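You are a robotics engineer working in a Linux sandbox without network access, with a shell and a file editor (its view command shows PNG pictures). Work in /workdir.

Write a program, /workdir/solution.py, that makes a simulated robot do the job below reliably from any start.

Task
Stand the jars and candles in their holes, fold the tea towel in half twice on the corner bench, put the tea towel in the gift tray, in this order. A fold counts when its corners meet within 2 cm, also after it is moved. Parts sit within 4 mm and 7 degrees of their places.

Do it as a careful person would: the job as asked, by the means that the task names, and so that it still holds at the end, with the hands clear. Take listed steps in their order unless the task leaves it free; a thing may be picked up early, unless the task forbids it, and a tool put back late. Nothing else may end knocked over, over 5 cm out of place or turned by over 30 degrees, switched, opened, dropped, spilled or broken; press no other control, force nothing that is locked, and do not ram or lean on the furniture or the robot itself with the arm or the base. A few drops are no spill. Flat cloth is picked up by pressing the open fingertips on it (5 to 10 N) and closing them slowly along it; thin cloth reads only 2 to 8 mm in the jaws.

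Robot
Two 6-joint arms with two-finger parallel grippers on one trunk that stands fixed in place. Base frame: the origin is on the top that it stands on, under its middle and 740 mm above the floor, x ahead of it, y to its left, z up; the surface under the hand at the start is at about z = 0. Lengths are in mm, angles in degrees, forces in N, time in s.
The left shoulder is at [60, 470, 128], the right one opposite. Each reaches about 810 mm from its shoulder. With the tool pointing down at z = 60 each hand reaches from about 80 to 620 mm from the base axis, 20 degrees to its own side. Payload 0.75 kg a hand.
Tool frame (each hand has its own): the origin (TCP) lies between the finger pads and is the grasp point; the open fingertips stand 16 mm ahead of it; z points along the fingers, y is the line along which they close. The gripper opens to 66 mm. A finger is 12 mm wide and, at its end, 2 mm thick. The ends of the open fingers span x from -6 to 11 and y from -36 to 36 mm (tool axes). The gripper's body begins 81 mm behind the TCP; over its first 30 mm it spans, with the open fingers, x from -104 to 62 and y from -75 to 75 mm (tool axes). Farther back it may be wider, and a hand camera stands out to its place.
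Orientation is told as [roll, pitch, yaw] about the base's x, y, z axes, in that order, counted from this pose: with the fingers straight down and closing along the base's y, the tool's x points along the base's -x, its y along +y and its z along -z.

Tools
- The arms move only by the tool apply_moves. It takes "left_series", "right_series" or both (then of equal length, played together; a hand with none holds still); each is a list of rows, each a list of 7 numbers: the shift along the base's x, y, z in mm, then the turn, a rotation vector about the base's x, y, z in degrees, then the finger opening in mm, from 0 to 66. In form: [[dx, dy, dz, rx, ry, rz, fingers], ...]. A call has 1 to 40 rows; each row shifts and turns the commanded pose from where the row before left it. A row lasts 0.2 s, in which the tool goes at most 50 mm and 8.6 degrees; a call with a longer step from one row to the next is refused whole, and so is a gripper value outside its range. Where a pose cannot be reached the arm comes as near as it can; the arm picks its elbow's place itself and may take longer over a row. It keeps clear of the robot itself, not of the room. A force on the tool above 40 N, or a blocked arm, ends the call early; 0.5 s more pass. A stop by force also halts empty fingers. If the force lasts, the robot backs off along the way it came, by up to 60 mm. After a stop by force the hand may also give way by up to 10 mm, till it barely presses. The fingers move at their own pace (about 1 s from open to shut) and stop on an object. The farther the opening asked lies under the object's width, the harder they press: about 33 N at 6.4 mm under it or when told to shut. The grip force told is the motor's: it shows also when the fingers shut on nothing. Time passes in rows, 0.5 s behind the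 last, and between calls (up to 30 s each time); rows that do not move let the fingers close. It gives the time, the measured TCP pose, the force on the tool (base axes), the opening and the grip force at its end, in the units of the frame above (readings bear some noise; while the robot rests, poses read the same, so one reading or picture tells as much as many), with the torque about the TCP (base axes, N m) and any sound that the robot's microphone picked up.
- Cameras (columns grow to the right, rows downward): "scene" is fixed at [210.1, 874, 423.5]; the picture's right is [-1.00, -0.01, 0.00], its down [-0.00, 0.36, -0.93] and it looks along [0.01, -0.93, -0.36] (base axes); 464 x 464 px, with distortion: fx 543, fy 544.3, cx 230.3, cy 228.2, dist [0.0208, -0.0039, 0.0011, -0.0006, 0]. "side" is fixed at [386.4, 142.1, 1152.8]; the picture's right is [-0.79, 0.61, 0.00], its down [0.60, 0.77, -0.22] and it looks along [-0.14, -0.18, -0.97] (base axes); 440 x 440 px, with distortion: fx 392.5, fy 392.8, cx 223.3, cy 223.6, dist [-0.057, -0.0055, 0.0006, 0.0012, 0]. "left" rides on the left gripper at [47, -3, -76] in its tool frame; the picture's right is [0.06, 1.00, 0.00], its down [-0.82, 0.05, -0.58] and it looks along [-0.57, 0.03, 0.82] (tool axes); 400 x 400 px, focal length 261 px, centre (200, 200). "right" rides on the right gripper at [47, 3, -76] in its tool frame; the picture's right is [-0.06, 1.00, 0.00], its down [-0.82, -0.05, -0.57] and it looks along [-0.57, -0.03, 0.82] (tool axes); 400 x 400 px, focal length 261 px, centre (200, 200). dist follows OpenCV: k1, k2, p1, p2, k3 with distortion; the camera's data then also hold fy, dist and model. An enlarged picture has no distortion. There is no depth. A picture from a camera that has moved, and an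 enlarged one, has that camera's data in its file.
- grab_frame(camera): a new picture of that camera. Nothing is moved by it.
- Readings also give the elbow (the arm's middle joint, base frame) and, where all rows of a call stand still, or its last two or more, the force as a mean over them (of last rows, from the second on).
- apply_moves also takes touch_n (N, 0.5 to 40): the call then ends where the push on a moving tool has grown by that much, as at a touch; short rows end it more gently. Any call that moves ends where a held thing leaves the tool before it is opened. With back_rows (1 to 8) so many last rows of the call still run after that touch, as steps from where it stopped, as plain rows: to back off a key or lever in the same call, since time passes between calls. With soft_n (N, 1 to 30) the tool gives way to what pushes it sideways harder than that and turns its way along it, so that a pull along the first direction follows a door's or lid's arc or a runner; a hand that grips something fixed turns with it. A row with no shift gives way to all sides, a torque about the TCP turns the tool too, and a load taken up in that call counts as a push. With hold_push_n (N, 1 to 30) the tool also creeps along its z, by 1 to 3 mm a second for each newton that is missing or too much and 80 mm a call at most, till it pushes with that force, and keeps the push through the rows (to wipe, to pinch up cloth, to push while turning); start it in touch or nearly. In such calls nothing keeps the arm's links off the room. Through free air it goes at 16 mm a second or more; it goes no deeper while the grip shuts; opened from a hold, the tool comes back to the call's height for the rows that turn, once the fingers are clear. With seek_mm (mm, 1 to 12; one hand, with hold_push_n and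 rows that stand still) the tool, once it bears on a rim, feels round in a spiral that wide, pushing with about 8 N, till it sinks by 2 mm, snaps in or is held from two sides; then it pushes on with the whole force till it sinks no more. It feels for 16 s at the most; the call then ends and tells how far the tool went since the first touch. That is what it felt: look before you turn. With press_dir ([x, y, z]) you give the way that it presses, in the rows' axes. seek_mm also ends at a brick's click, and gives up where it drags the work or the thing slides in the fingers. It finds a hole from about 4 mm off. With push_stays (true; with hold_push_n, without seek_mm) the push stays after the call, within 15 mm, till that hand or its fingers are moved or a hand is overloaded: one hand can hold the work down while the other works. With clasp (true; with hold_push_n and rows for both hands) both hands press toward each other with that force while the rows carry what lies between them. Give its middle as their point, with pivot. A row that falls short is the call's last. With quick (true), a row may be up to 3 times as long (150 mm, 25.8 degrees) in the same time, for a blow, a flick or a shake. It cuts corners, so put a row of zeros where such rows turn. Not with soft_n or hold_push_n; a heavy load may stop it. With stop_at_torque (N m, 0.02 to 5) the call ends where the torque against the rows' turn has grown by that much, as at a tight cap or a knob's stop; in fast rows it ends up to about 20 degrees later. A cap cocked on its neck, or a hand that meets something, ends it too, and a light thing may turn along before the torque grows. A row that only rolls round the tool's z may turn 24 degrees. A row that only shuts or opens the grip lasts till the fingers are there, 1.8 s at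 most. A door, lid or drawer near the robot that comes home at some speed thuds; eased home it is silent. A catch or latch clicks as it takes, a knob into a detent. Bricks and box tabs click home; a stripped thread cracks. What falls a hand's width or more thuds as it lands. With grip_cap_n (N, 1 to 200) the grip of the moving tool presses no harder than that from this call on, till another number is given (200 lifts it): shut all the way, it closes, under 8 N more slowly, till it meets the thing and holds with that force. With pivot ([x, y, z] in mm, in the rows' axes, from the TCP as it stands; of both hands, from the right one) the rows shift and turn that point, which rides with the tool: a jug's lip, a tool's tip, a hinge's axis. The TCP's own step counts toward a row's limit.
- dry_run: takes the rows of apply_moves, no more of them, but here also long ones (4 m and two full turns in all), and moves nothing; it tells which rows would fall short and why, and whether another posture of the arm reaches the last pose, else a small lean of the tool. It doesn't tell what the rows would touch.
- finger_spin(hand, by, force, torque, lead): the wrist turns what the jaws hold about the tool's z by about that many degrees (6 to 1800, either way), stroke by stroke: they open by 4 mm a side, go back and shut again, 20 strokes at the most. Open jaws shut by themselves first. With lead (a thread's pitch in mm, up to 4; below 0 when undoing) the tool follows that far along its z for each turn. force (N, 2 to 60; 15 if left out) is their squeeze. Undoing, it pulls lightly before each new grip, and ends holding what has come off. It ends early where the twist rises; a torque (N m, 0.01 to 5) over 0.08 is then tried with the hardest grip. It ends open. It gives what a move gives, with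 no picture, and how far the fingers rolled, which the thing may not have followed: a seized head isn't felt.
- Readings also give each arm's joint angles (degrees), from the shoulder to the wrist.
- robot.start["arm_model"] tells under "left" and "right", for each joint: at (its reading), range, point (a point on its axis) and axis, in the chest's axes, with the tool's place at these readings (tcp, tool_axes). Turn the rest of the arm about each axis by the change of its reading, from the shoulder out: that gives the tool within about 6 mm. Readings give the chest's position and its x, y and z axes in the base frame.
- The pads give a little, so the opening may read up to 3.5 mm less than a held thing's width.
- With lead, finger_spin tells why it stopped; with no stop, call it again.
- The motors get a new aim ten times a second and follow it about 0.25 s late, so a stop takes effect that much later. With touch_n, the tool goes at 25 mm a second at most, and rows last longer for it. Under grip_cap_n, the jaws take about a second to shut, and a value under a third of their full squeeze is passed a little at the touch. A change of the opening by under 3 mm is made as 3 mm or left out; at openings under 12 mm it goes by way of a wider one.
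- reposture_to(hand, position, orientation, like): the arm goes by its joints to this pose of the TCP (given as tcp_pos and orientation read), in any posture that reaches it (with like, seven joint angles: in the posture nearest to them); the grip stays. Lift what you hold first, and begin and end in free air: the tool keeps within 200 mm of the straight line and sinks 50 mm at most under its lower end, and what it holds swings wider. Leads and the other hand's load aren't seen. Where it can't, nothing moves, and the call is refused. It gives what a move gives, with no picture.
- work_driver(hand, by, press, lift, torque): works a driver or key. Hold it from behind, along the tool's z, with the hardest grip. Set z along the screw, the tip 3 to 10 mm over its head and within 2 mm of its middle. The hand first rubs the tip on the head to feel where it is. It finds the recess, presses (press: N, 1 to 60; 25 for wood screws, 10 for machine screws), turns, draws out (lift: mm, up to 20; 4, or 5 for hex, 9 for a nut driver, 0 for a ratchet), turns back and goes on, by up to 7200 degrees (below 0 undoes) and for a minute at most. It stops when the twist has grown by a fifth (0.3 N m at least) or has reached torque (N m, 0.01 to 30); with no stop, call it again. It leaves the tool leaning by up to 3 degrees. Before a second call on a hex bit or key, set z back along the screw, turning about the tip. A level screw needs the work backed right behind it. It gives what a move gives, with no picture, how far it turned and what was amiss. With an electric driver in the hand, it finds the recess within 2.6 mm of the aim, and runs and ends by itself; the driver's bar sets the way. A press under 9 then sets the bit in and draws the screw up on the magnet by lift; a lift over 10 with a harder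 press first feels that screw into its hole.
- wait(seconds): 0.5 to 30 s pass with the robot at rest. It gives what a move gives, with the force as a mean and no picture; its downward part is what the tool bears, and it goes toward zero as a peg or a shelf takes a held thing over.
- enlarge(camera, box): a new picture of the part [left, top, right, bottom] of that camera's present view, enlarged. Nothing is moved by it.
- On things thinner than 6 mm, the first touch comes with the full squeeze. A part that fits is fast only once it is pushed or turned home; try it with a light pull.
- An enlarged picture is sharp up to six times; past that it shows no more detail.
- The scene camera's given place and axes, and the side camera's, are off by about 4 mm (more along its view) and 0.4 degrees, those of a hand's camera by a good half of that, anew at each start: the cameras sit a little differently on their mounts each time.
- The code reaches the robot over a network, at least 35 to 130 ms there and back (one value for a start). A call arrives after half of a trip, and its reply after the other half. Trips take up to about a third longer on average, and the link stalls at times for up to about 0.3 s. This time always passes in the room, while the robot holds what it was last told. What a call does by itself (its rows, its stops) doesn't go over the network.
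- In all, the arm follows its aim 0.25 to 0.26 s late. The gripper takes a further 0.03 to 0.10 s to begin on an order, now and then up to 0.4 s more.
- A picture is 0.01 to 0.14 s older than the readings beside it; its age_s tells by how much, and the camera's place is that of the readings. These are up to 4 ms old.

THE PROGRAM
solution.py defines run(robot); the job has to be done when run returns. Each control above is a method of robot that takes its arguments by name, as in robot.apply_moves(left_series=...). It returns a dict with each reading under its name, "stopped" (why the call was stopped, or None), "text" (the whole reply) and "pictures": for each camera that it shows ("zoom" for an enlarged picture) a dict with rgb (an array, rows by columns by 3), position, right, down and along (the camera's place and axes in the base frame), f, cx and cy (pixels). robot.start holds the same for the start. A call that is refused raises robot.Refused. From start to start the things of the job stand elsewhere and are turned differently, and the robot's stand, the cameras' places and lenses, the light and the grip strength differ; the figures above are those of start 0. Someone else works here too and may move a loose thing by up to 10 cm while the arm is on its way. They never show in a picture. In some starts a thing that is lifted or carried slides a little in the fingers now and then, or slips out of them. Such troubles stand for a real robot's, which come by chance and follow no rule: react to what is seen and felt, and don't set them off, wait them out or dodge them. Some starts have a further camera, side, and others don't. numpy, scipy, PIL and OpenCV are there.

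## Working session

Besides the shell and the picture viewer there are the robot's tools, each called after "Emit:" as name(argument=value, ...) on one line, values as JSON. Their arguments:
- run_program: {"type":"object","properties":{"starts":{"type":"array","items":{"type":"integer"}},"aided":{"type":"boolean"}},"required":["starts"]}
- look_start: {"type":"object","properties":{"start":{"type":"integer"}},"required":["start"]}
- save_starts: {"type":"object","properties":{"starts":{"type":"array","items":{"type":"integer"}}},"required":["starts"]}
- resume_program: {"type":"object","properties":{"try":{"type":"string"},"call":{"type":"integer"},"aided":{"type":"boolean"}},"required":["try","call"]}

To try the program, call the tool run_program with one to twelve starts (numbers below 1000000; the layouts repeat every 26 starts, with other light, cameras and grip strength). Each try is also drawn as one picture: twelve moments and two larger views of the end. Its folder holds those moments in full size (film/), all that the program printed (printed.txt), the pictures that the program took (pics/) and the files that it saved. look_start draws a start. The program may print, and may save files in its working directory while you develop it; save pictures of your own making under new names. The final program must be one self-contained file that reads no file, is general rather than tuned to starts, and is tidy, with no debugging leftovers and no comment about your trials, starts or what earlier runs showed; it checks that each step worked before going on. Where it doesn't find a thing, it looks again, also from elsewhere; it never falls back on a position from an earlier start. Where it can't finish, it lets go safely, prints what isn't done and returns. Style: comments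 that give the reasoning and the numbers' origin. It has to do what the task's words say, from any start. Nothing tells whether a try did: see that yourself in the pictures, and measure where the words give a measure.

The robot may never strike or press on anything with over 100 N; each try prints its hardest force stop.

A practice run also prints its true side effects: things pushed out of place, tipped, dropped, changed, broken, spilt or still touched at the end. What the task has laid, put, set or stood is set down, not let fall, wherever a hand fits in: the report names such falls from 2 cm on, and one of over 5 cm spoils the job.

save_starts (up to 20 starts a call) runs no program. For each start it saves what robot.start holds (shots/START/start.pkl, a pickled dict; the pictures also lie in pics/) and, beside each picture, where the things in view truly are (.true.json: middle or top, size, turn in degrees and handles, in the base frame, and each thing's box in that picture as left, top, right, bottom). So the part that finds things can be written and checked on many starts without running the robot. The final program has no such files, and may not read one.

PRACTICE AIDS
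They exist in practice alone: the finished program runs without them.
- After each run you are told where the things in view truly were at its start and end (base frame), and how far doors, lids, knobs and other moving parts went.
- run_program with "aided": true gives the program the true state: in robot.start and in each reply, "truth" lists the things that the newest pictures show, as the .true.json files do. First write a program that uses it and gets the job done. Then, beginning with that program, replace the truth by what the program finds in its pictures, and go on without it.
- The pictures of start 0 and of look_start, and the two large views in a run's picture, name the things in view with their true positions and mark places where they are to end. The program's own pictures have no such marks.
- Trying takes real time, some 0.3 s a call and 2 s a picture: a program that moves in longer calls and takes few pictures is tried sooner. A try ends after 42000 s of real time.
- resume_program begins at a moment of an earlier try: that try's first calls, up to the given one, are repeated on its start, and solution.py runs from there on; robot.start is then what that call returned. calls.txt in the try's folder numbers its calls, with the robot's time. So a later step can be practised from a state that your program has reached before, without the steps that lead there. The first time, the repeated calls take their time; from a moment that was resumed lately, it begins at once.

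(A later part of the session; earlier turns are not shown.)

```bash
cd /workdir && cat runs/113_start1/notes.txt; tail -20 runs/113_start1/printed.txt; ls runs/113_start1 runs/113_start1/pics; cat dev/pics.py dev/tail.sh
```

```text
#5 t523 LOOK [1, 2, 3, 4] (465,122,1) (199,95,4) (200,-175,1) (435,-146,1) gaps [267, 236, 269, 270, 398, 337]
#5 t523 FLAT {l:Layer(197,-34,0)a2.3n13s1.2, r:Layer(199,-38,0)a2.9n15s1.7}
#13 t541 stretch {l:(216,80,0), r:(484,-138,0)} 12.5 -> None open 0.0 0.0
#18 t546 LOOK [5, 6, 7, 8] (465,119,1) (194,102,4) (202,-174,1) (440,-150,1) gaps [271, 239, 270, 276, 393, 352]
#18 t546 FLAT {l:Layer(198,-32,0)a1.5n12s-1.1, r:Layer(199,-35,0)a2.1n15s-0.5}
#21 t553 sight {l:[(392,88,106),], r:[(404,-142,106),]} {l:Layer(198,-32,0)a1.5n12s-1.1, r:Layer(199,-35,0)a2.1n15s-0.5} -> {l:(1,1,0), r:(1,-0,0)} open 65.9 65.9
#31 t577 fold_across {l:Layer(198,-32,0)a1.5n12s-1.1, r:Layer(199,-35,0)a2.1n15s-0.5} -> (295,-26,0) open 24.4 24.1
#33 t583 HALF [11] Half(291,-21,0)a-177 n9 miss20 drift6 c197/192 (376,124,2) (390,107,1) (391,-168,3) (394,-150,2) gaps [22, 18, 274, 275, 292, 257]
runs/113_start1:
cal.pkl
calls.txt
film
film.png
k001.pkl
k002.pkl
k003.pkl
k004.pkl
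k005.pkl
k006.pkl
k007.pkl
k008.pkl
k009.pkl
k010.pkl
k011.pkl
log.txt
moves.pkl
notes.txt
p001.pkl
p001.png
p002.pkl
p002.png
p003.pkl
p003.png
p004.pkl
p004.png
p005.pkl
p005.png
p006.pkl
p006.png
p007.pkl
p007.png
p008.pkl
p008.png
p009.pkl
p009.png
p010.pkl
p010.png
p011.pkl
p011.png
pics
printed.txt
site.pkl
solution.py

runs/113_start1/pics:
385_left.json
385_left.png
386_right.json
386_right.png
387_zoom.json
387_zoom.png
388_zoom.json
388_zoom.png
399_left.json
399_left.png
400_right.json
400_right.png
401_zoom.json
401_zoom.png
402_zoom.json
402_zoom.png
404_left.json
404_left.png
405_right.json
405_right.png
418_zoom.json
418_zoom.png
# pics.py RUN cols size [RUN/]start:n-m,k ...: raw pictures of a run
import sys,cv2,numpy as np,glob,os
run,cols,size=sys.argv[1],int(sys.argv[2]),int(sys.argv[3]); ims=[]
if os.path.exists('/workdir/viz/a.png'): os.remove('/workdir/viz/a.png')
for a in sys.argv[4:]:
    if '/' in a: run,a=a.split('/')
    r=run
    if ':' in a: s,a=a.split(':'); r=f'{run}_start{s}'
    r=glob.glob(f'/workdir/runs/{r}' if 'start' in r else f'/workdir/runs/{r}_*')[0]
    for rng in a.split(','):
      lo,hi=(rng.split('-')+[rng])[:2]
      for n in range(int(lo),int(hi)+1):
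        if not os.path.exists(f'{r}/p{n:03d}.png'): continue
        im=cv2.resize(cv2.imread(f'{r}/p{n:03d}.png'),(size,size),interpolation=cv2.INTER_AREA); cv2.putText(im,f"{r.split('start')[-1]}:{n}",(4,14),0,.5,(0,255,255),2); ims.append(im)
ims+=[ims[0]*0]*(-len(ims)%cols); cv2.imwrite('/workdir/viz/a.png',np.vstack([np.hstack(ims[i:i+cols]) for i in range(0,len(ims),cols)]))
#!/bin/bash
# tail.sh RUN [starts]: the notes after the parts
r=$1; shift; for d in $(ls -d /workdir/runs/${r}_start* | sort -V); do s=${d##*start}; if [ $# -gt 0 ] && ! echo " $* " | grep -q " $s "; then continue; fi; echo "== $s"; sed -n "/${FROM:-PARTS DONE}/,\$p" $d/notes.txt | sed 's/ open [0-9.]* [0-9.]*$/ &/; s/stopped in row/row/; s/Half([^ ]* e[^ ]* s[^ ]* c[^ ]* ->/->/' | cut -c1-${W:-170}; done
```

```bash
cd /workdir && python3 dev/pics.py 113 3 500 1:7,8,11 && cat src/72_stack_sight.py && cat src/70_cloth_sight.py
```

```text
# ---------------------------------------------------------------- measuring the folded towel

class Half:
    """The towel folded once: its top layer, counted from the open end, and the outline of both layers.

    A layer that ends short may be hidden, but it makes the outline larger than that of a neat half."""

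    def __init__(self, top, cloth):
        def beyond(starts, way):
            return float(np.median([cloth.reach(start, way) for start in starts]))

        self.top, self.middle, self.angle = top, top.at(LENGTH / 4, 0), top.angle + 90
        # For each side (the sign of v): the outline's u at the open end and at the crease, and its v at the corner.
        vs = {side: side * np.arange(90, 121, 5) for side in (1, -1)}
        end = {side: 30 - beyond(top.at(30, vs[side]), -top.u) for side in vs}
        self.crease = {side: 160 + beyond(top.at(160, vs[side]), top.u) for side in vs}
        edge = {side: side * (100 + beyond(top.at(np.arange(15, 50, 5), side * 100), side * top.v)) for side in vs}
        self.drift = (edge[1] + edge[-1]) / 2
        # By how much the layers miss each other at the worse corner; the crease's bulge adds 3 mm to the length.
        self.miss = np.hypot(edge[1] - edge[-1] - WIDTH, max(2 * abs(self.crease[side] - end[side] - LENGTH / 2 - 3) for side in vs))
        self.neat = len(top.own) >= 8 and self.miss < 19

    def at(self, along, across):
        """The place so far from the crease and from the near side, midway between the layers."""
        return self.top.at(self.crease[-1] - along, across - WIDTH / 2 + self.drift * along / (LENGTH / 2 - 30))


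class Quarter:
    """The towel folded twice, as the rectangle round its outline; its open end lies to the left of `angle`."""

    def __init__(self, cloth, near_angle):
        middle, size, angle = cv2.minAreaRect(cloth.rim[:, :2].astype(np.float32))
        quarters = round((near_angle - angle) / 90)
        self.middle, self.angle = vec(middle, 0), angle + 90 * quarters
        self.width, self.length = size[::-1] if quarters % 2 else size
        self.fill = cloth.mask.sum() / (self.width * self.length)
        inward = toward(self.angle + 90)
        self.crease = self.middle - cloth.reach(self.middle, -inward) * inward
        # Layers that miss each other by 2 cm make the outline 1 cm larger than that of a neat towel.
        self.neat = abs(self.width - 142) < 13 and abs(self.length - 201) < 14 and self.fill > 0.85


# ---------------------------------------------------------------- seeing the towel

# The towel and its print, measured in pictures: a stripe along each long edge, and six columns
# of three trees between them, which all point across the towel the same way.
LENGTH, WIDTH = 390.0, 270.0
STRIPE_INSET, STRIPE_WIDTH = 18.6, 10.0
TREE_COLUMNS, TREE_ROWS = 32.5 + 65.0 * np.arange(6), -68.5 + 66.0 * np.arange(3)
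HALF_TREE = np.array([[26, 0], [11, 8.7], [10.4, 4.4], [-1, 12.3], [-1.7, 6.9], [-13.8, 16], [-13.7, 3.3], [-19, 3.1]])
TREE = np.vstack([HALF_TREE, HALF_TREE[:0:-1] * [1, -1]])
TREE_AREA = 665.0


def border(mask):
    """The cells along the mask's longest outline, anticlockwise."""
    return max(cv2.findContours(mask.astype(np.uint8), cv2.RETR_EXTERNAL, cv2.CHAIN_APPROX_NONE)[0], key=len)[::-1, 0]


def smooth_mean(image, weight, sigma):
    """The weighted mean around each cell; worked out at an eighth of the size, for speed."""
    small = lambda full: blur(cv2.resize(full.astype(np.float32), None, fx=1 / 8, fy=1 / 8,
                                         interpolation=cv2.INTER_AREA), sigma / 8)
    overall = (image * weight).sum() / max(weight.sum(), 1)
    return cv2.resize((small(image * weight) + 1e-3 * overall) / (small(weight) + 1e-3), image.shape[::-1])


def cloth_colours(picture, plan, height):
    """Per cell: how white it is (0 on the bench, 1 on the towel), and whether it is red or green."""
    seen = plan.draw(picture.lens, shrink(picture.free, 2), height) > 0.99
    warmth, yellow, redness, light = (plan.draw(picture.lens, channel, height) for channel in (
        blur(picture.warmth, 0.6), picture.yellow, picture.redness, picture.light))
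    red = seen & (yellow < -0.45) & (redness > 0.4) & (light > 14)
    green = seen & (yellow > 0.25) & (redness < -0.22) & (warmth < 0) & (light > 14)
    pale = seen & (abs(yellow) < 0.15) & (abs(warmth) < 0.25) & (light > 45)
    # White and bench differ little, and by the light: both are measured here, in and around the
    # print, from which hardly any white lies farther than 40 mm.
    away = distance_to((red | green) & (blur(pale, 12) > 0.3))
    plain, white = pale & (away > 40) & (abs(warmth) < 0.09), pale & (away > 6) & (away < 12)
    blue = plan.draw(picture.lens, blur(picture.rgb[..., 2], 0.5), height)

    def toward_white(channel, bench, usual):
        above = channel - smooth_mean(channel, bench, 40)
        return above / (max(np.median(above[white]), usual / 2) if white.sum() > 300 else usual)

    cool = toward_white(-warmth, plain & (warmth > smooth_mean(warmth, plain, 40) - 0.04), 0.1)
    bright = toward_white(np.log(blue + 3), plain & (blue > 0.97 * smooth_mean(blue, plain, 40)), 0.3)
    # Shade warms the white, yet leaves it brighter than the bench; only folds are darker than that.
    # Where it is overexposed, it has no colour to go by.
    whiteness = np.maximum(cool, (cool + np.minimum(bright, 1)) / 2) * (pale & (away < 75))
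    whiteness[seen & (light > 245) & (blue > 205) & (away < 40)] = 1
    # Both inks are dark in blue, and their true edge lies halfway down to that.
    dark = seen & (blue < 0.62 * cv2.dilate(cv2.erode(blue, disc(1)), disc(7)))
    red, green = (shrink(ink, 2) | dark & grow(ink, 2) for ink in (red, green))
    return np.dstack([whiteness, red, green]), seen


class Cloth:
    """The towel from above, at 1 mm a cell.

    Each cell comes from the picture that shows it finest, or from the `favoured` hand's if that shows it."""

    plan = Plan((20, -620), (640, 480), 1.0)

    def __init__(self, pictures, height=2.0, favoured=None):
        colours, best = np.zeros(self.plan.shape + (3,), np.float32), np.zeros(self.plan.shape)
        for picture in pictures:
            if not hasattr(picture, "drawn"):
                offset = self.plan.points(height) - picture.lens.place
                drawn, seen = cloth_colours(picture, self.plan, height)
                picture.drawn = drawn, seen * picture.lens.focal * abs(offset[..., 2]) / (offset ** 2).sum(2)
            fineness = picture.drawn[1] * (100 if picture.hand == favoured else 1)
            colours[fineness > best] = picture.drawn[0][fineness > best]
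            best = np.maximum(best, fineness)
        self.pictures = pictures
        self.seen = best > 0
        self.whiteness, red, green = colours[..., 0], colours[..., 1] > 0, colours[..., 2] > 0
        white = grow(shrink(self.whiteness > 0.5, 1), 1)
        ink = (red | green) & grow(white, 20)
        whole = pieces(grow(shrink(shrink(grow(white | ink, 5), 5), 2), 2), 2000)
        whole = max(whole, key=lambda piece: min((piece & ink).sum(), (piece & white).sum()), default=white & False)
        self.mask = ndimage.binary_fill_holes(whole)
        self.red, self.ink = red & grow(self.mask, 2), ink & grow(self.mask, 2)

    def at(self, mask, points):
        return sample(mask.astype(np.float32), self.plan.cell(points))

    def distance(self, points):
        return sample(distance_to(self.mask), self.plan.cell(points), 200.0)

    @property
    def middle(self):
        return vec(self.plan.xy[self.mask].mean(0), 0)

    @property
    def rim(self):
        return raised(self.plan.place(border(self.mask)), 0)

    def farthest_from(self, place):
        rim = self.rim
        return rim[np.linalg.norm(rim - place, axis=1).argmax()]

    @property
    def span(self):
        end = self.farthest_from(self.middle)
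        return norm(self.farthest_from(end) - end)

    @property
    def whole(self):
        return self.mask.any() and not (grow(self.mask, 5) & ~self.seen).any()

    def stripes(self):
        """The red that has smooth sides, as a tree has not, or is longer than a tree."""
        found = np.zeros_like(self.red)
        for piece in pieces(self.red, 150):
            cells = np.argwhere(piece).astype(np.float32)
            _, sides, _ = cv2.minAreaRect(cells)
            thick = distance_to(~piece).max()
            if max(sides) > 58 or (max(sides) > 26 and thick < 8 and len(cells) > 1.45 * thick * max(sides)):
                found |= piece
        return found

    def trees(self):
        """Place and heading of each tree that shows whole and undistorted, so on flat cloth."""
        stencil = Plan((-45, -45), (45, 45), 0.5)
        shape = cv2.fillPoly(np.zeros(stencil.shape, np.float32), [stencil.cell(TREE).round().astype(np.int32)], 1)
        found = []
        for piece in pieces(self.ink, 0.7 * TREE_AREA):
            points = self.plan.xy[piece]
            if len(points) > 1.5 * TREE_AREA:
                continue
            middle = points.mean(0)
            inside = lambda angle: sample(shape, stencil.cell((points - middle) @ turn_z(angle)[:2, :2])).sum()
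            angle = max(range(0, 360, 6), key=inside)
            angle = max(range(angle - 4, angle + 5), key=inside)
            if inside(angle) > 0.7 * (len(points) + TREE_AREA - inside(angle)):
                found.append((vec(middle, 0), angle))
        return found

    def trace_stripe(self, start, way):
        """The stripe's middle line in steps of 5 mm, as far as it is even and nearly straight."""
        line, offsets, red = [start], np.arange(-12, 12.1, 0.5), self.red.astype(np.float32)
        while len(line) < LENGTH / 5:
            ahead, across = line[-1] + 5 * way, np.cross(UP, way)
            runs, _ = ndimage.label(sample(red, self.plan.cell(ahead + offsets[:, None] * across)) > 0.5)
            run = offsets[runs == runs[len(runs) // 2]]
            if not runs[len(runs) // 2] or abs(np.ptp(run) - STRIPE_WIDTH) > 3.5 or abs(run.mean()) > 2:
                break
            line.append(ahead + run.mean() * across)
            way = unit(2 * way + unit(line[-1] - line[max(len(line) - 4, 0)]))
        return np.array(line)

    def stripe_lines(self):
        """The middle lines of the even stretches of stripe."""
        red, lines = self.plan.xy[self.red], []
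        seeds = self.plan.xy[self.stripes() & (abs(distance_to(~self.red) - STRIPE_WIDTH / 2) < 1.2)]
        while len(seeds):
            seed = seeds[len(seeds) // 2]
            near = red[np.linalg.norm(red - seed, axis=1) < 14]
            start, way = vec(near.mean(0), 0), vec(np.linalg.eigh(np.cov(near.T))[1][:, 1], 0)
            line = np.vstack([self.trace_stripe(start, -way)[:0:-1], self.trace_stripe(start, way)])
            seeds = seeds[np.linalg.norm(seeds[:, None] - np.vstack([seed, line[:, :2]]), axis=2).min(1) > 8]
            if len(line) > 6:
                lines.append(line)
        return lines

    def reach(self, start, way):
        """How far the cloth goes on from `start`."""
        on_cloth = self.at(self.mask, start + np.arange(0, 150, 0.5)[:, None] * way) > 0.5
        return 0.5 * np.cumprod(on_cloth).sum()

    def corners(self):
        """The ends of those stripes that have their hem open beside them and run out at the outline."""
        found = []
        for whole, order, side in product(self.stripe_lines(), (1, -1), (1, -1)):
            line = whole[::order]
            ways = ndimage.uniform_filter1d(np.gradient(line, axis=0), 5, axis=0, mode="nearest") / 5
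            cloth = lambda inward: self.at(self.mask, line + inward * side * np.cross(UP, ways)) > 0.5
            hem_open = np.convolve(cloth(-10) & cloth(24) & ~cloth(-26), np.ones(4), "valid") == 4
            if hem_open.any():
                first = hem_open.argmax()
                behind = [self.reach(line[first] + inward * side * np.cross(UP, ways[first]), -ways[first])
                          for inward in (-10, 0, 20, 40)]
                square = behind[1] < 22 and abs(behind[0] - behind[1]) < 6
                start = behind[1] if square else max(behind)
                if start < 90:
                    found.append(Corner(line[first:], start, side, square))
        return found


class Corner:
    """A corner with its stripe, which lies open from `start` to `length` mm from the towel's end.

    `side` is 1 if the towel lies to the left of that stripe, else -1."""

    def __init__(self, line, start, side, square):
        self.line, self.start, self.side, self.square = line, start, side, square
        self.run = start + vec(0, np.cumsum(np.linalg.norm(np.diff(line, axis=0), axis=1)))
        self.length = self.run[-1]
        self.merit = min(self.length - start, 110) - 0.5 * start + 30 * square

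    def on_line(self, u):
        return vec([np.interp(u, self.run, column) for column in self.line.T])

    def way(self, u=0.0):
        u = min(max(u, self.start + 15), self.length - 15)
        return unit(self.on_line(u + 15) - self.on_line(u - 15))

    def at(self, u, inward=0.0):
        way = self.way(u)
        return self.on_line(u) + min(u - self.start, 0) * way + inward * self.side * np.cross(UP, way)


def open_corners(cloth):
    """The corners that either hand sees; raised cloth hides some of them from the other one."""
    found = [corner for hand in HANDS for corner in Cloth(cloth.pictures, favoured=hand).corners()]
    found.sort(key=lambda corner: -corner.merit)
    return [corner for i, corner in enumerate(found)
            if all(norm(corner.at(0) - better.at(0)) > 25 or corner.side != better.side for better in found[:i])]


class Layer:
    """A flat stretch of the towel in its own measures: u from one end, v from its middle line."""

    def __init__(self, own, places):
        self.own, self.places = own, places
        a, b = own - own.mean(0), (places - places.mean(0))[:, :2]
        self.angle = heading(((a * b).sum(), (a[:, 0] * b[:, 1] - a[:, 1] * b[:, 0]).sum()))
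        self.u, self.v = toward(self.angle), toward(self.angle + 90)
        # The weave shears by a few degrees; that is allowed for as far as the trees tell of it.
        rigid = np.array([self.u, self.v])
        self.weave = rigid + np.linalg.solve(a.T @ a + 2000 * np.eye(2), a.T @ (raised(b, 0) - a @ rigid))
        self.origin = places.mean(0) - own.mean(0) @ self.weave
        self.misfit = places - self.origin - own @ self.weave
        self.shear = wrap(heading(self.weave[0]) - heading(self.weave[1]) + 90)

    def counted_from(self, u):
        return Layer(self.own - [u, 0], self.places)

    def at(self, u, v):
        """Where that point of the cloth lies, going mostly by the trees nearest to it."""
        own = np.stack(np.broadcast_arrays(u, v), -1)
        weights = (((own[..., None, :] - self.own) ** 2).sum(-1) + 30 ** 2) ** -2.0
        return self.origin + own @ self.weave + weights @ self.misfit / weights.sum(-1)[..., None]


def top_layer(cloth, way):
    """The largest set of trees that stand as printed, as a layer whose u runs most nearly along `way`.

    Its first column is taken for the towel's first."""
    trees = cloth.trees()
    places = np.array([place for place, _ in trees])
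    pitch = vec(np.diff(TREE_COLUMNS)[0], np.diff(TREE_ROWS)[0])
    best = []
    for first, (_, angle) in enumerate(trees):
        alike = np.array([abs(wrap(other - angle)) < 15 for _, other in trees])
        grid, across = {first: np.zeros(2)}, angle
        # Grown from tree to neighbouring tree, so that a slight bend does not add up.
        for _ in range(6):
            for known, new in product(list(grid), np.flatnonzero(alike)):
                step = (places[new] - places[known]) @ np.array([toward(across - 90), toward(across)]).T
                cells = np.round(step / pitch)
                if new not in grid and abs(cells).max() == 1 and norm(step - cells * pitch) < 6 + 2 * (len(grid) < 2):
                    grid[new] = grid[known] + cells
            if len(grid) > 1:
                across = Layer(np.array(list(grid.values())) * pitch, places[list(grid)]).angle + 90
        best = max(best, list(grid.items()), key=len)
    if len(best) < 2:
        return None
    cells, places = np.array([cell for _, cell in best]), places[[index for index, _ in best]]
    cells -= cells.min(0)
    if cells[:, 1].max() > 2:
        return None

    def stripes_shown(layer):
        return sum(cloth.at(cloth.red, layer.at(np.arange(10, 180, 5), side * (WIDTH / 2 - STRIPE_INSET))).mean()
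                   for side in (1, -1))

    sign = np.sign(Layer(cells * pitch, places).u @ way)
    us = TREE_COLUMNS[0] + (sign * cells[:, 0] - (sign * cells[:, 0]).min()) * pitch[0]
    return max((Layer(np.c_[us, sign * TREE_ROWS[cells[:, 1].astype(int) + row]], places)
                for row in range(3 - int(cells[:, 1].max()))), key=stripes_shown)
```

View /workdir/viz/a.png

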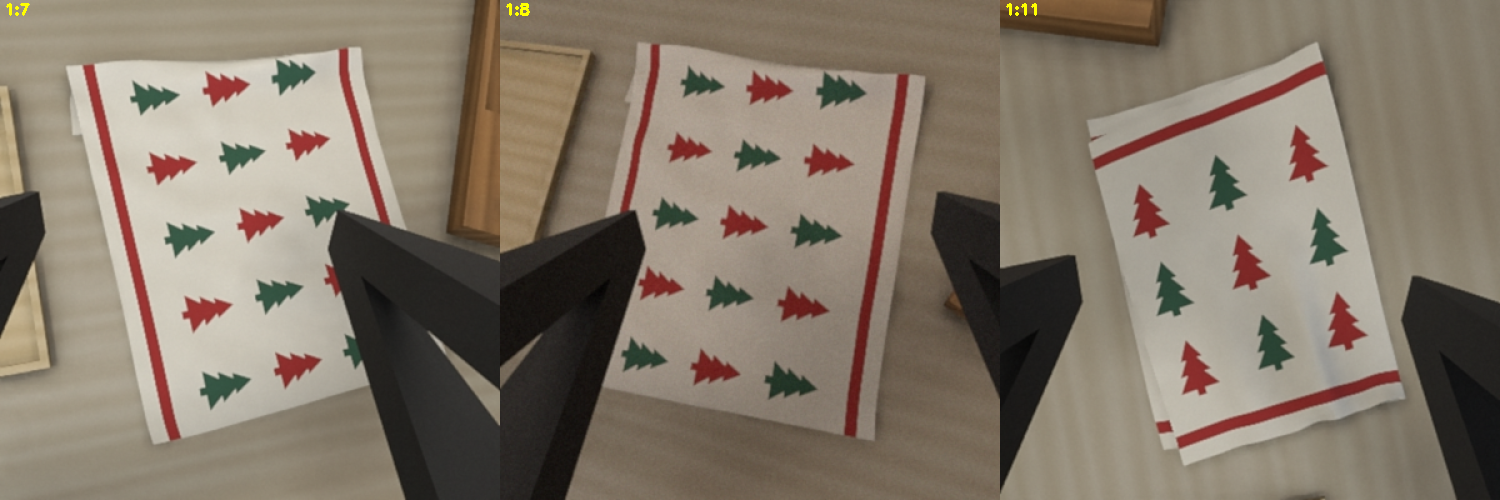

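```bash
cd /workdir && cat src/10_core.py src/20_motion.py src/50_survey.py src/52_tray_move.py; cat dev/build.py
```

```text
from itertools import combinations, product

import numpy as np
import cv2
from scipy import ndimage
from scipy.optimize import least_squares, linear_sum_assignment
from scipy.spatial.transform import Rotation, Slerp

# All lengths are in mm, all angles in degrees, all places in the base frame.

LEFT, RIGHT = "left", "right"
HANDS = (LEFT, RIGHT)
SIDE = {LEFT: 1, RIGHT: -1}
OTHER = {LEFT: RIGHT, RIGHT: LEFT}
UP = np.array([0.0, 0.0, 1.0])


class Trouble(Exception):
    """A step did not work, and trying it again did not help."""


class Slip(Exception):
    """A hand missed the towel or lost it."""


# ---------------------------------------------------------------- geometry

def vec(*parts):
    return np.hstack(parts).astype(float)


def on_bench(v):
    return vec(v[:2], 0)


def norm(v):
    return float(np.linalg.norm(v))


def unit(v):
    return np.asarray(v, float) / max(norm(v), 1e-9)


def wrap(angle):
    return (angle + 180.0) % 360.0 - 180.0


def heading(v):
    return float(np.degrees(np.arctan2(v[1], v[0])))


def toward(angle):
    return np.array([np.cos(np.radians(angle)), np.sin(np.radians(angle)), 0.0])


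def turn(rotvec):
    return cv2.Rodrigues(np.radians(np.asarray(rotvec, float)))[0]


def rotvec(matrix):
    return Rotation.from_matrix(matrix).as_rotvec(degrees=True)


def turn_y(angle):
    return turn([0, angle, 0])


def turn_z(angle):
    return turn([0, 0, angle])


FINGERS_DOWN = np.diag([-1.0, 1.0, -1.0])


def tool_axes(yaw, lean=0.0):
    """Tool axes with the hand camera facing `yaw` and the fingers leaning that way by `lean`.

    The lean is about the closing line, so both fingertips stay at one height."""
    return turn_z(yaw) @ turn_y(-lean) @ FINGERS_DOWN


# ---------------------------------------------------------------- arm kinematics

# From robot.start["arm_model"]: the elbow lies 300 mm along and 60 mm ahead of the upper arm,
# the wrist's middle 300 mm beyond it and the TCP 200 mm beyond that.
SHOULDER = {hand: vec(60, 470 * SIDE[hand], 128) for hand in HANDS}
UPPER_ARM, FOREARM, HAND_LENGTH = vec(60, 0, 300), 300.0, 200.0
FINGERTIP = 16.0
# The joints' ranges with a margin. The shoulder leans back by 28 degrees at most, which keeps
# the elbow off the wall and the cabinet; the wrist stays off its singular straight posture.
JOINT_LOW = vec(-40, -28, 19, -145, 12, -168)
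JOINT_HIGH = vec(115, 67, 163, 145, 122, 168)


def links(hand, q):
    """The axes of each link, and the places of elbow, wrist and TCP, at joint angles q."""
    s = -SIDE[hand]
    frames = [turn_z(s * q[0])]
    for step in (turn_y(q[1]), turn_y(q[2]), turn_z(s * q[3]), turn_y(q[4]), turn_z(s * q[5])):
        frames.append(frames[-1] @ step)
    elbow = SHOULDER[hand] + frames[1] @ UPPER_ARM
    wrist = elbow + FOREARM * frames[2][:, 2]
    return frames, elbow, wrist, wrist + HAND_LENGTH * frames[5][:, 2]


def joints(hand, place, axes):
    """Joint angles (elbow up) for a TCP pose; beyond reach, those of the stretched arm."""
    s = -SIDE[hand]
    w = place - HAND_LENGTH * axes[:, 2] - SHOULDER[hand]
    upper = norm(UPPER_ARM)
    bend = np.arccos(np.clip((w @ w - upper ** 2 - FOREARM ** 2) / (2 * upper * FOREARM), -1, 1))
    rise = np.arctan2(np.hypot(w[0], w[1]), w[2]) - np.arctan2(
        FOREARM * np.sin(bend), upper + FOREARM * np.cos(bend))
    q1 = np.degrees(rise - np.arctan2(UPPER_ARM[0], UPPER_ARM[2]))
    pitch = np.degrees(rise + bend)
    m = (turn_z(heading(w)) @ turn_y(pitch)).T @ axes
    return vec(s * heading(w), q1, pitch - q1, s * heading(m[:, 2]),
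               np.degrees(np.arccos(np.clip(m[2, 2], -1, 1))), s * heading((-m[2, 0], m[2, 1])))


def joint_margin(hand, place, axes):
    """Degrees left to the nearest end of a joint's range; below 0 if out of reach."""
    q = joints(hand, place, axes)
    return float(min((q - JOINT_LOW).min(), (JOINT_HIGH - q).min()))


def within_reach(hand, place, axes):
    """The pose, drawn level toward the shoulder as far as it takes to keep the elbow from straightening."""
    wrist = place - HAND_LENGTH * axes[:, 2] - SHOULDER[hand]
    beyond = norm(wrist[:2]) - np.sqrt(max(597 ** 2 - wrist[2] ** 2, 0))
    return place - max(beyond, 0) * unit(on_bench(wrist)), axes


def joint_lag(hand, q):
    """How far each joint's command stands from the joint: by weight, and either way by friction.

    Fitted to resting readings: both grow with the lever of the links that a joint carries."""
    frames, *places = links(hand, q)
    elbow, wrist, tcp = ((place - SHOULDER[hand]) @ frames[0][:, 0] / 400 for place in places)
    outer = 0.77 * wrist + 0.23 * tcp
    sag = vec(0, 0.45 * elbow + 0.9 * outer, 0.55 * (outer - elbow), 0, 0, 0)
    return -sag, vec(0.1, 0.42, 0.1, 0.06, 0.2, 0.08) + vec(0, 0.47, 0.8, 0, 0, 0) * abs(sag)


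# The hand as balls (x, y, z, radius) in tool axes, from the given sizes and from pictures: one shut
# finger from its tip on; then the rail, motor, hand camera, the wide mount opposite to it, and wrist.
FINGER_BALLS = np.array([[4, 1, 8, 9], [2, 10, -15, 17], [-2, 17, -42, 25]], float)
HAND_BALLS = np.array([[-10, 55, -75, 38], [-10, -55, -75, 38], [-12, 0, -80, 38], [-15, 0, -115, 42],
                       [48, 0, -78, 18], [-65, 0, -120, 25], [-100, 0, -110, 28], [0, 0, -160, 45],
                       [0, 0, -200, 45]], float)
# The trunk: a post 100 mm high, and a mast that leans back from it.
TRUNK_BALLS = np.array([[0, 0, z, 52] for z in (10, 45, 80)] + [[-0.3 * z, 0, 100 + z, 28] for z in range(30, 500, 35)])


def arm_balls(hand, place, axes, opening):
    _, elbow, wrist, _ = links(hand, joints(hand, place, axes))
    finger = FINGER_BALLS + [0, opening / 2, 0, 0]
    own = np.vstack([finger, finger * [1, -1, 1, 1], HAND_BALLS])
    forearm = [vec(wrist + share * (elbow - wrist), 35) for share in np.linspace(0.15, 1, 7)]
    return np.vstack([np.c_[place + own[:, :3] @ axes.T, own[:, 3]], forearm])


def ball_gap(these, those):
    return float((np.linalg.norm(these[:, None, :3] - those[:, :3], axis=2) - these[:, 3:] - those[:, 3]).min())


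def clearance(poses, opening=66.0):
    """The least gap that arms in these poses leave to each other and to the trunk."""
    balls = [arm_balls(hand, *pose, opening) for hand, pose in poses.items()]
    return min(ball_gap(these, those) for these, those in combinations(balls + [TRUNK_BALLS], 2))


# ---------------------------------------------------------------- moving

ROW_TIME, ROW_TURN, MAX_ROWS = 0.2, 7.8, 40


def parked(hand):
    return vec(300, 330 * SIDE[hand], 280), tool_axes(0)


class Arm:
    """One arm: its last reading, and how far each joint's command stands ahead of it (its play).

    The command itself is never told. For each joint, a Kalman filter over the play and the
    friction's size learns both from where the free arm comes to rest."""

    def __init__(self, hand):
        self.hand = hand
        self.play, self.friction = np.zeros(6), np.ones(6)
        self.doubt = np.tile(np.diag([1.0, 0.25 ** 2]), (6, 1, 1))
        self.asked_opening = None
        self.bias = PoseBias(hand)

    def read(self, reply):
        get = lambda name: reply[f"{self.hand}_{name}"]
        self.read_place = vec(get("tcp_pos"))
        self.read_axes = Rotation.from_euler("xyz", get("orientation"), degrees=True).as_matrix() @ FINGERS_DOWN
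        self.force = vec(get("wrist_force"))
        self.opening = get("opening")
        self.grip = get("grasp_force")
        if self.asked_opening is None:
            self.asked_opening = 0.0 if self.grip > 5 else min(self.opening, 66.0)

    @property
    def pose(self):
        return self.bias.true_pose(self.read_place, self.read_axes)

    @property
    def place(self):
        return self.pose[0]

    @property
    def axes(self):
        return self.pose[1]

    def command(self, q):
        frames, _, _, tcp = links(self.hand, q + joint_lag(self.hand, q)[0] + self.play)
        return tcp, frames[5]

    def rows(self, poses, opening):
        """Rows that take the arm through `poses` (as read), with the joints' lag allowed for."""
        q = joints(self.hand, self.read_place, self.read_axes)
        place, axes = self.command(q)
        rows, play = [], self.play
        for pose in poses:
            next_q = joints(self.hand, *pose)
            friction = joint_lag(self.hand, next_q)[1] * self.friction
            self.play = np.clip(self.play + 5 * (next_q - q), -friction, friction)
            next_place, next_axes = self.command(next_q)
            rows.append(vec(next_place - place, rotvec(next_axes @ axes.T), opening).tolist())
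            q, place, axes = next_q, next_place, next_axes
        self.play = play
        return rows

    def moved(self, rows, reply, bearing):
        """Takes a move's reply; what the rows asked and the joints did not follow is their play."""
        before = expected = joints(self.hand, self.read_place, self.read_axes)
        place, axes = self.command(before)
        for row in rows:
            place, axes = place + row[:3], turn(row[3:6]) @ axes
            asked = joints(self.hand, place, axes)
            weight, friction = joint_lag(self.hand, expected)
            way = np.clip((asked - weight - expected) / (friction * self.friction), -1, 1)
            expected = asked - weight - way * friction * self.friction
        self.read(reply)
        self.asked_opening = rows[-1][6]
        q = joints(self.hand, self.read_place, self.read_axes)
        weight, friction = joint_lag(self.hand, q)
        self.play = asked - q - weight
        if reply["stopped"] or f"{self.hand} hand out of reach" in reply["text"]:
            self.play = np.clip(-weight, -friction, friction)
        elif not bearing:
            self.doubt[:, 0, 0] += (0.15 * friction) ** 2 * (abs(q - before).sum() / 20 + 0.1)
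            for j in range(6):
                if abs(q[j] - before[j]) > 0.08 and abs(way[j]) > 0.9:
                    self.learn_play(j, np.sign(way[j]) * friction[j])
                elif abs(self.play[j]) > friction[j] * self.friction[j]:
                    self.learn_play(j, np.sign(self.play[j]) * friction[j])

    def learn_play(self, j, edge):
        """Joint j was dragged along, so its play is truly at this edge of the friction's band."""
        slopes, noise = vec(1, edge), (0.3 * abs(edge) + 0.02) ** 2
        surprise = self.play[j] - edge * self.friction[j]
        if surprise ** 2 > 6 * (slopes @ self.doubt[j] @ slopes + noise):
            # The robot has shifted the command by itself, as it does to keep up a push.
            self.doubt[j, 0, 0] += 25 * surprise ** 2
        gain = self.doubt[j] @ slopes / (slopes @ self.doubt[j] @ slopes + noise)
        self.doubt[j] -= np.outer(gain, slopes @ self.doubt[j])
        self.play[j] -= gain[0] * surprise
        self.friction[j] = np.clip(self.friction[j] + gain[1] * surprise, 0.4, 1.8)


class Body:
    """Moves the two arms along straight lines between true poses."""

    def __init__(self, robot):
        self.robot = robot
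        self.arm = {hand: Arm(hand) for hand in HANDS}
        for arm in self.arm.values():
            arm.read(robot.start)

    def apply(self, series, bearing=False, **options):
        """Plays rows for one hand or both; gives why they were stopped, or None.

        `bearing` tells that the move ends against something, which says nothing about friction."""
        parts = np.max([[np.ceil(max(norm(row[:3]) / 49.5, norm(row[3:6]) / 8.5, 1)) for row in rows]
                        for rows in series.values()], axis=0).astype(int).tolist()
        series = {hand: [[v / n for v in row[:6]] + row[6:] for row, n in zip(rows, parts) for _ in range(n)]
                  for hand, rows in series.items()}
        count = len(next(iter(series.values())))
        for first in range(0, count, MAX_ROWS):
            part = {hand: rows[first:first + MAX_ROWS] for hand, rows in series.items()}
            reply = self.robot.apply_moves(**{f"{hand}_series": rows for hand, rows in part.items()}, **options)
            for hand, arm in self.arm.items():
                if hand in part:
                    arm.moved(part[hand], reply, bearing or "hold_push_n" in options)
                else:
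                    arm.read(reply)
            self.reply = reply
            if reply["stopped"]:
                return reply["stopped"]
        return None

    def follow(self, paths, speed=220.0, opening=None, rest=1, **options):
        """Takes each hand in `paths` through its list of (place, axes), the hands in step."""
        knots = {}
        for hand, path in paths.items():
            arm = self.arm[hand]
            places, axes = zip((arm.read_place, arm.read_axes), *(arm.bias.read_pose(*pose) for pose in path))
            knots[hand] = np.array(places), Rotation.from_matrix(np.array(axes))
        length = np.max([np.maximum(np.linalg.norm(np.diff(places, axis=0), axis=1) / (speed * ROW_TIME),
                                    np.degrees((turns[1:] * turns[:-1].inv()).magnitude()) / ROW_TURN)
                         for places, turns in knots.values()], axis=0)
        times = vec(0, np.cumsum(np.maximum(length, 1e-3)))
        ticks = np.linspace(0, times[-1], int(np.ceil(times[-1])) + 1)[1:]
        series = {}
        for hand, (places, turns) in knots.items():
            arm = self.arm[hand]
            poses = zip(np.array([np.interp(ticks, times, column) for column in places.T]).T,
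                        Slerp(times, turns)(ticks).as_matrix())
            asked = arm.asked_opening if opening is None else opening
            series[hand] = arm.rows(poses, asked) + [[0] * 6 + [asked]] * rest
        return self.apply(series, **options)

    def move(self, hand, place, axes=None, **options):
        axes = self.arm[hand].axes if axes is None else axes
        return self.follow({hand: [(vec(place), axes)]}, **options)

    def route(self, hand, goal, height, spread):
        """Up to `height`, outward by `spread`, by the joints to the same beside the goal, and in to it."""
        ends = [within_reach(hand, vec(place[:2], height), axes) if place[2] < height else (place, axes)
                for place, axes in (self.arm[hand].pose, goal)]
        floor = min(place[2] for place, _ in ends)
        aside = [joints(hand, place + [0, SIDE[hand] * spread, 0], axes) for place, axes in ends]
        between = [links(hand, q) for q in np.linspace(*aside, 14)]
        between = [(vec(tcp[:2], max(tcp[2], floor)), frames[5]) for frames, _, _, tcp in between]
        return [ends[0]] + between + [ends[1], goal]

    def routes(self, goals, height):
        """The most direct routes for the hands in `goals` on which the arms keep apart."""
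        still = {hand: self.arm[hand].pose for hand in HANDS if hand not in goals}
        for spread, lift in ((0, 0), (70, 0), (150, 0), (150, 120), (240, 120)):
            paths = {hand: self.route(hand, goal, height + lift, spread) for hand, goal in goals.items()}
            gaps = [clearance({**still, **dict(zip(paths, poses))}, 40) for poses in zip(*paths.values())]
            if min(gaps) >= min(20, gaps[0] - 3, gaps[-1] - 3):
                return paths
        raise Trouble("the arms are in each other's way")

    def travel(self, goals, height=150.0, **options):
        """Moves to the poses in `goals`, not sideways below `height`.

        Up there the joints go straight to their goal, so no joint leaves its range on the way.
        A row that brushes the end of the reach ends its call; the rest is then planned anew."""
        for _ in range(3):
            stopped = self.follow(self.routes(goals, height), **options)
            if stopped or all(norm(self.arm[hand].place - pose[0]) < 25 for hand, pose in goals.items()):
                break
        return stopped

    def park(self, hands=HANDS, **options):
        return self.travel({hand: parked(hand) for hand in hands}, **options)

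    def settle(self, goals, tolerance=2.0, tries=3, **options):
        """Moves to the poses in `goals` and takes up what the soft joints leave over."""
        for _ in range(tries):
            stopped = self.follow({hand: [pose] for hand, pose in goals.items()}, rest=1, **options)
            goals = {hand: pose for hand, pose in goals.items()
                     if norm(self.arm[hand].place - pose[0]) > tolerance}
            if stopped or not goals:
                return stopped
        return None

    def shift(self, shifts, rows=1, **options):
        """Shifts the command as it stands, as is needed while a hand bears on something."""
        return self.apply({hand: [vec(vec(by) / rows, 0, 0, 0, self.arm[hand].asked_opening).tolist()] * rows
                           for hand, by in shifts.items()}, **options)

    def fingers(self, hands, openings, **options):
        return self.apply({hand: [[0] * 6 + [float(o)] for o in openings] for hand in hands}, **options)


# ---------------------------------------------------------------- finding the tray and the arms' errors

# Places of the camera, and rolls of the wrist, from which each hand looks at the tray. They
# spread over the postures in which the hand will work.
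SURVEY_VIEWS = {
    RIGHT: [((330, -330, 300), 80), ((250, -230, 260), 0), ((330, -200, 300), -80), ((240, -120, 300), -130)],
    LEFT: [((300, 180, 330), -100), ((380, 60, 300), -50), ((270, 30, 220), 0), ((380, 60, 300), 60),
           ((280, 160, 300), 110)]}
OVERVIEWS = [((270, -330, 380), 0), ((250, -200, 380), 0), ((270, -450, 380), 0), ((330, -300, 330), -40)]


def view_pose(hand, eye, target, roll):
    """The reachable way of looking at `target` from near `eye` with the wrist nearest to `roll`."""
    for pull in (0, 0.15, 0.3, 0.5):
        nearer = eye + pull * vec((target - eye)[:2], 0)
        poses = [looking_at(hand, nearer, target, facing) for facing in range(0, 360, 10)]
        poses = [pose for pose in poses if joint_margin(hand, *pose) > 3]
        if poses:
            return min(poses, key=lambda pose: abs(joints(hand, *pose)[5] - roll))
    return None


def locate_tray(body, eyes):
    for place, yaw in OVERVIEWS:
        body.travel({RIGHT: (vec(place), tool_axes(yaw))}, opening=66)
        picture = eyes.look(RIGHT)
        if eyes.tint[RIGHT] is None:
            eyes.tint[RIGHT] = picture.tint
        if eyes.find_tray(picture):
            return
    raise Trouble("the gift tray is not to be seen")


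def survey_arms(body, eyes):
    body.park([LEFT], opening=66)
    eyes.tint[LEFT] = eyes.look(LEFT).tint
    locate_tray(body, eyes)
    for hand in (RIGHT, LEFT):
        for eye, roll in SURVEY_VIEWS[hand]:
            pose = view_pose(hand, vec(eye), vec(eyes.tray.pose[:2], TRAY_TOP), roll)
            if pose is not None:
                body.travel({hand: pose})
                eyes.track_tray(eyes.look_at_tray(hand))
        body.park([hand])


# ---------------------------------------------------------------- moving the tray

# For each wall of the bay, in the tray's frame: where the open fingers bear on it, its outward
# direction, and the ways in which the tray follows from there without turning or slipping off.
PULLS = [(vec(0, 33), 90, (60, 75, 90, 105, 120)), (vec(0, -147), 270, (255, 270, 285)),
         (vec(120, -7), 0, (0, -15, -30)), (vec(-120, -7), 180, (180, 195, 210))]
# The nearest walls seen stand this far ahead and to the right.
WALL_X, WALL_Y = 640.0, -615.0
# The middle of the fingertips' ends, in tool axes.
TIP = vec(3.7, 0, FINGERTIP)


def tip_at(place, axes):
    return vec(place) - axes @ TIP, axes


def lifted(pose, by):
    return pose[0] + by * UP, pose[1]


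def pull_tray(body, eyes, cost):
    """Hooks the right hand's fingers into the bay and draws the tray to where `cost` of it is least."""
    for _ in range(4):
        tray, choices = eyes.tray, []
        for (spot, wall, angles), facing, length in product(PULLS, (0, 180), range(20, 261, 10)):
            # The fingertips pass over a folded towel in the bay, and still reach 9 mm below the rim.
            out, axes = toward(tray.pose[2] + wall), tool_axes(tray.pose[2] + wall + facing)
            hook = tray.to_base(spot, 15) - 9 * out
            for angle in angles:
                way = toward(tray.pose[2] + angle)
                # The soft arm trails by some 6 mm under the tray's drag.
                path = [tip_at(place, axes) for place in (hook - 10 * out, hook, hook + (length + 6) * way)]
                margin = min(joint_margin(RIGHT, *pose) for pose in (lifted(path[0], 80), *path))
                choices.append((cost(Tray(tray.pose + length * way)) + 0.1 * length + 10 * max(4 - margin, 0)
                                + 0.02 * facing * -out[1], path, out))
        best, path, out = min(choices, key=lambda choice: choice[0])
        if best > cost(tray) - 20:
            return
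        body.travel({RIGHT: lifted(path[0], 45), LEFT: parked(LEFT)}, opening=66)
        body.settle({RIGHT: lifted(path[0], 22)}, speed=80)
        if not body.move(RIGHT, *path[0], speed=40, touch_n=10):
            body.follow({RIGHT: path[1:]}, speed=70, bearing=True)
        arm = body.arm[RIGHT]
        body.follow({RIGHT: [(arm.place - 6 * out + rise * UP, arm.axes) for rise in (0, 100)]}, speed=100)
        locate_tray(body, eyes)


def make_room(body, eyes, leftmost):
    """Draws the tray aside till all of it lies to the right of `leftmost`, as far as there is room."""
    def cost(tray):
        corners = tray.to_base(TRAY_HALF * [[1, 1], [1, -1], [-1, -1], [-1, 1]], 0)
        holes = tray.to_base([at for _, at in HOLES], 0)
        # The right arm's foot reaches to x = 170; a hand over a hole stands out by 125 mm.
        beyond = vec(175 - corners[:, 0].min(), corners[:, 0].max() - WALL_X + 25,
                     WALL_Y + 45 - corners[:, 1].min(), WALL_Y + 130 - holes[:, 1].min())
        return max(corners[:, 1].max() - leftmost, 0) + 3 * np.maximum(beyond, 0).sum()

    if eyes.tray.to_base(box_sides(0, TRAY_HALF, 2)[0], 0)[:, 1].max() > leftmost + 20:
        pull_tray(body, eyes, cost)
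import sys,glob
# build.py [exp.py]: concatenates src parts (+ an experiment / the dev wrapper) into solution.py
parts=sorted(glob.glob('/workdir/src/*.py'))
txt=''.join(open(p).read() for p in parts)
for a in sys.argv[1:]:
    txt+="\n\nimport sys; sys.path.insert(0,'/workdir/dev')\nfrom devlib import *\n"+open(a).read()
if len(sys.argv)>1: txt+='''
_run=run
def run(robot):
    try: _run(robot)
    except Exception:
        import traceback; open('notes.txt','a').write('CRASH '+traceback.format_exc()[-900:]); print('crash')
'''
open('/workdir/solution.py','w').write(txt)
compile(txt,'solution.py','exec')
```

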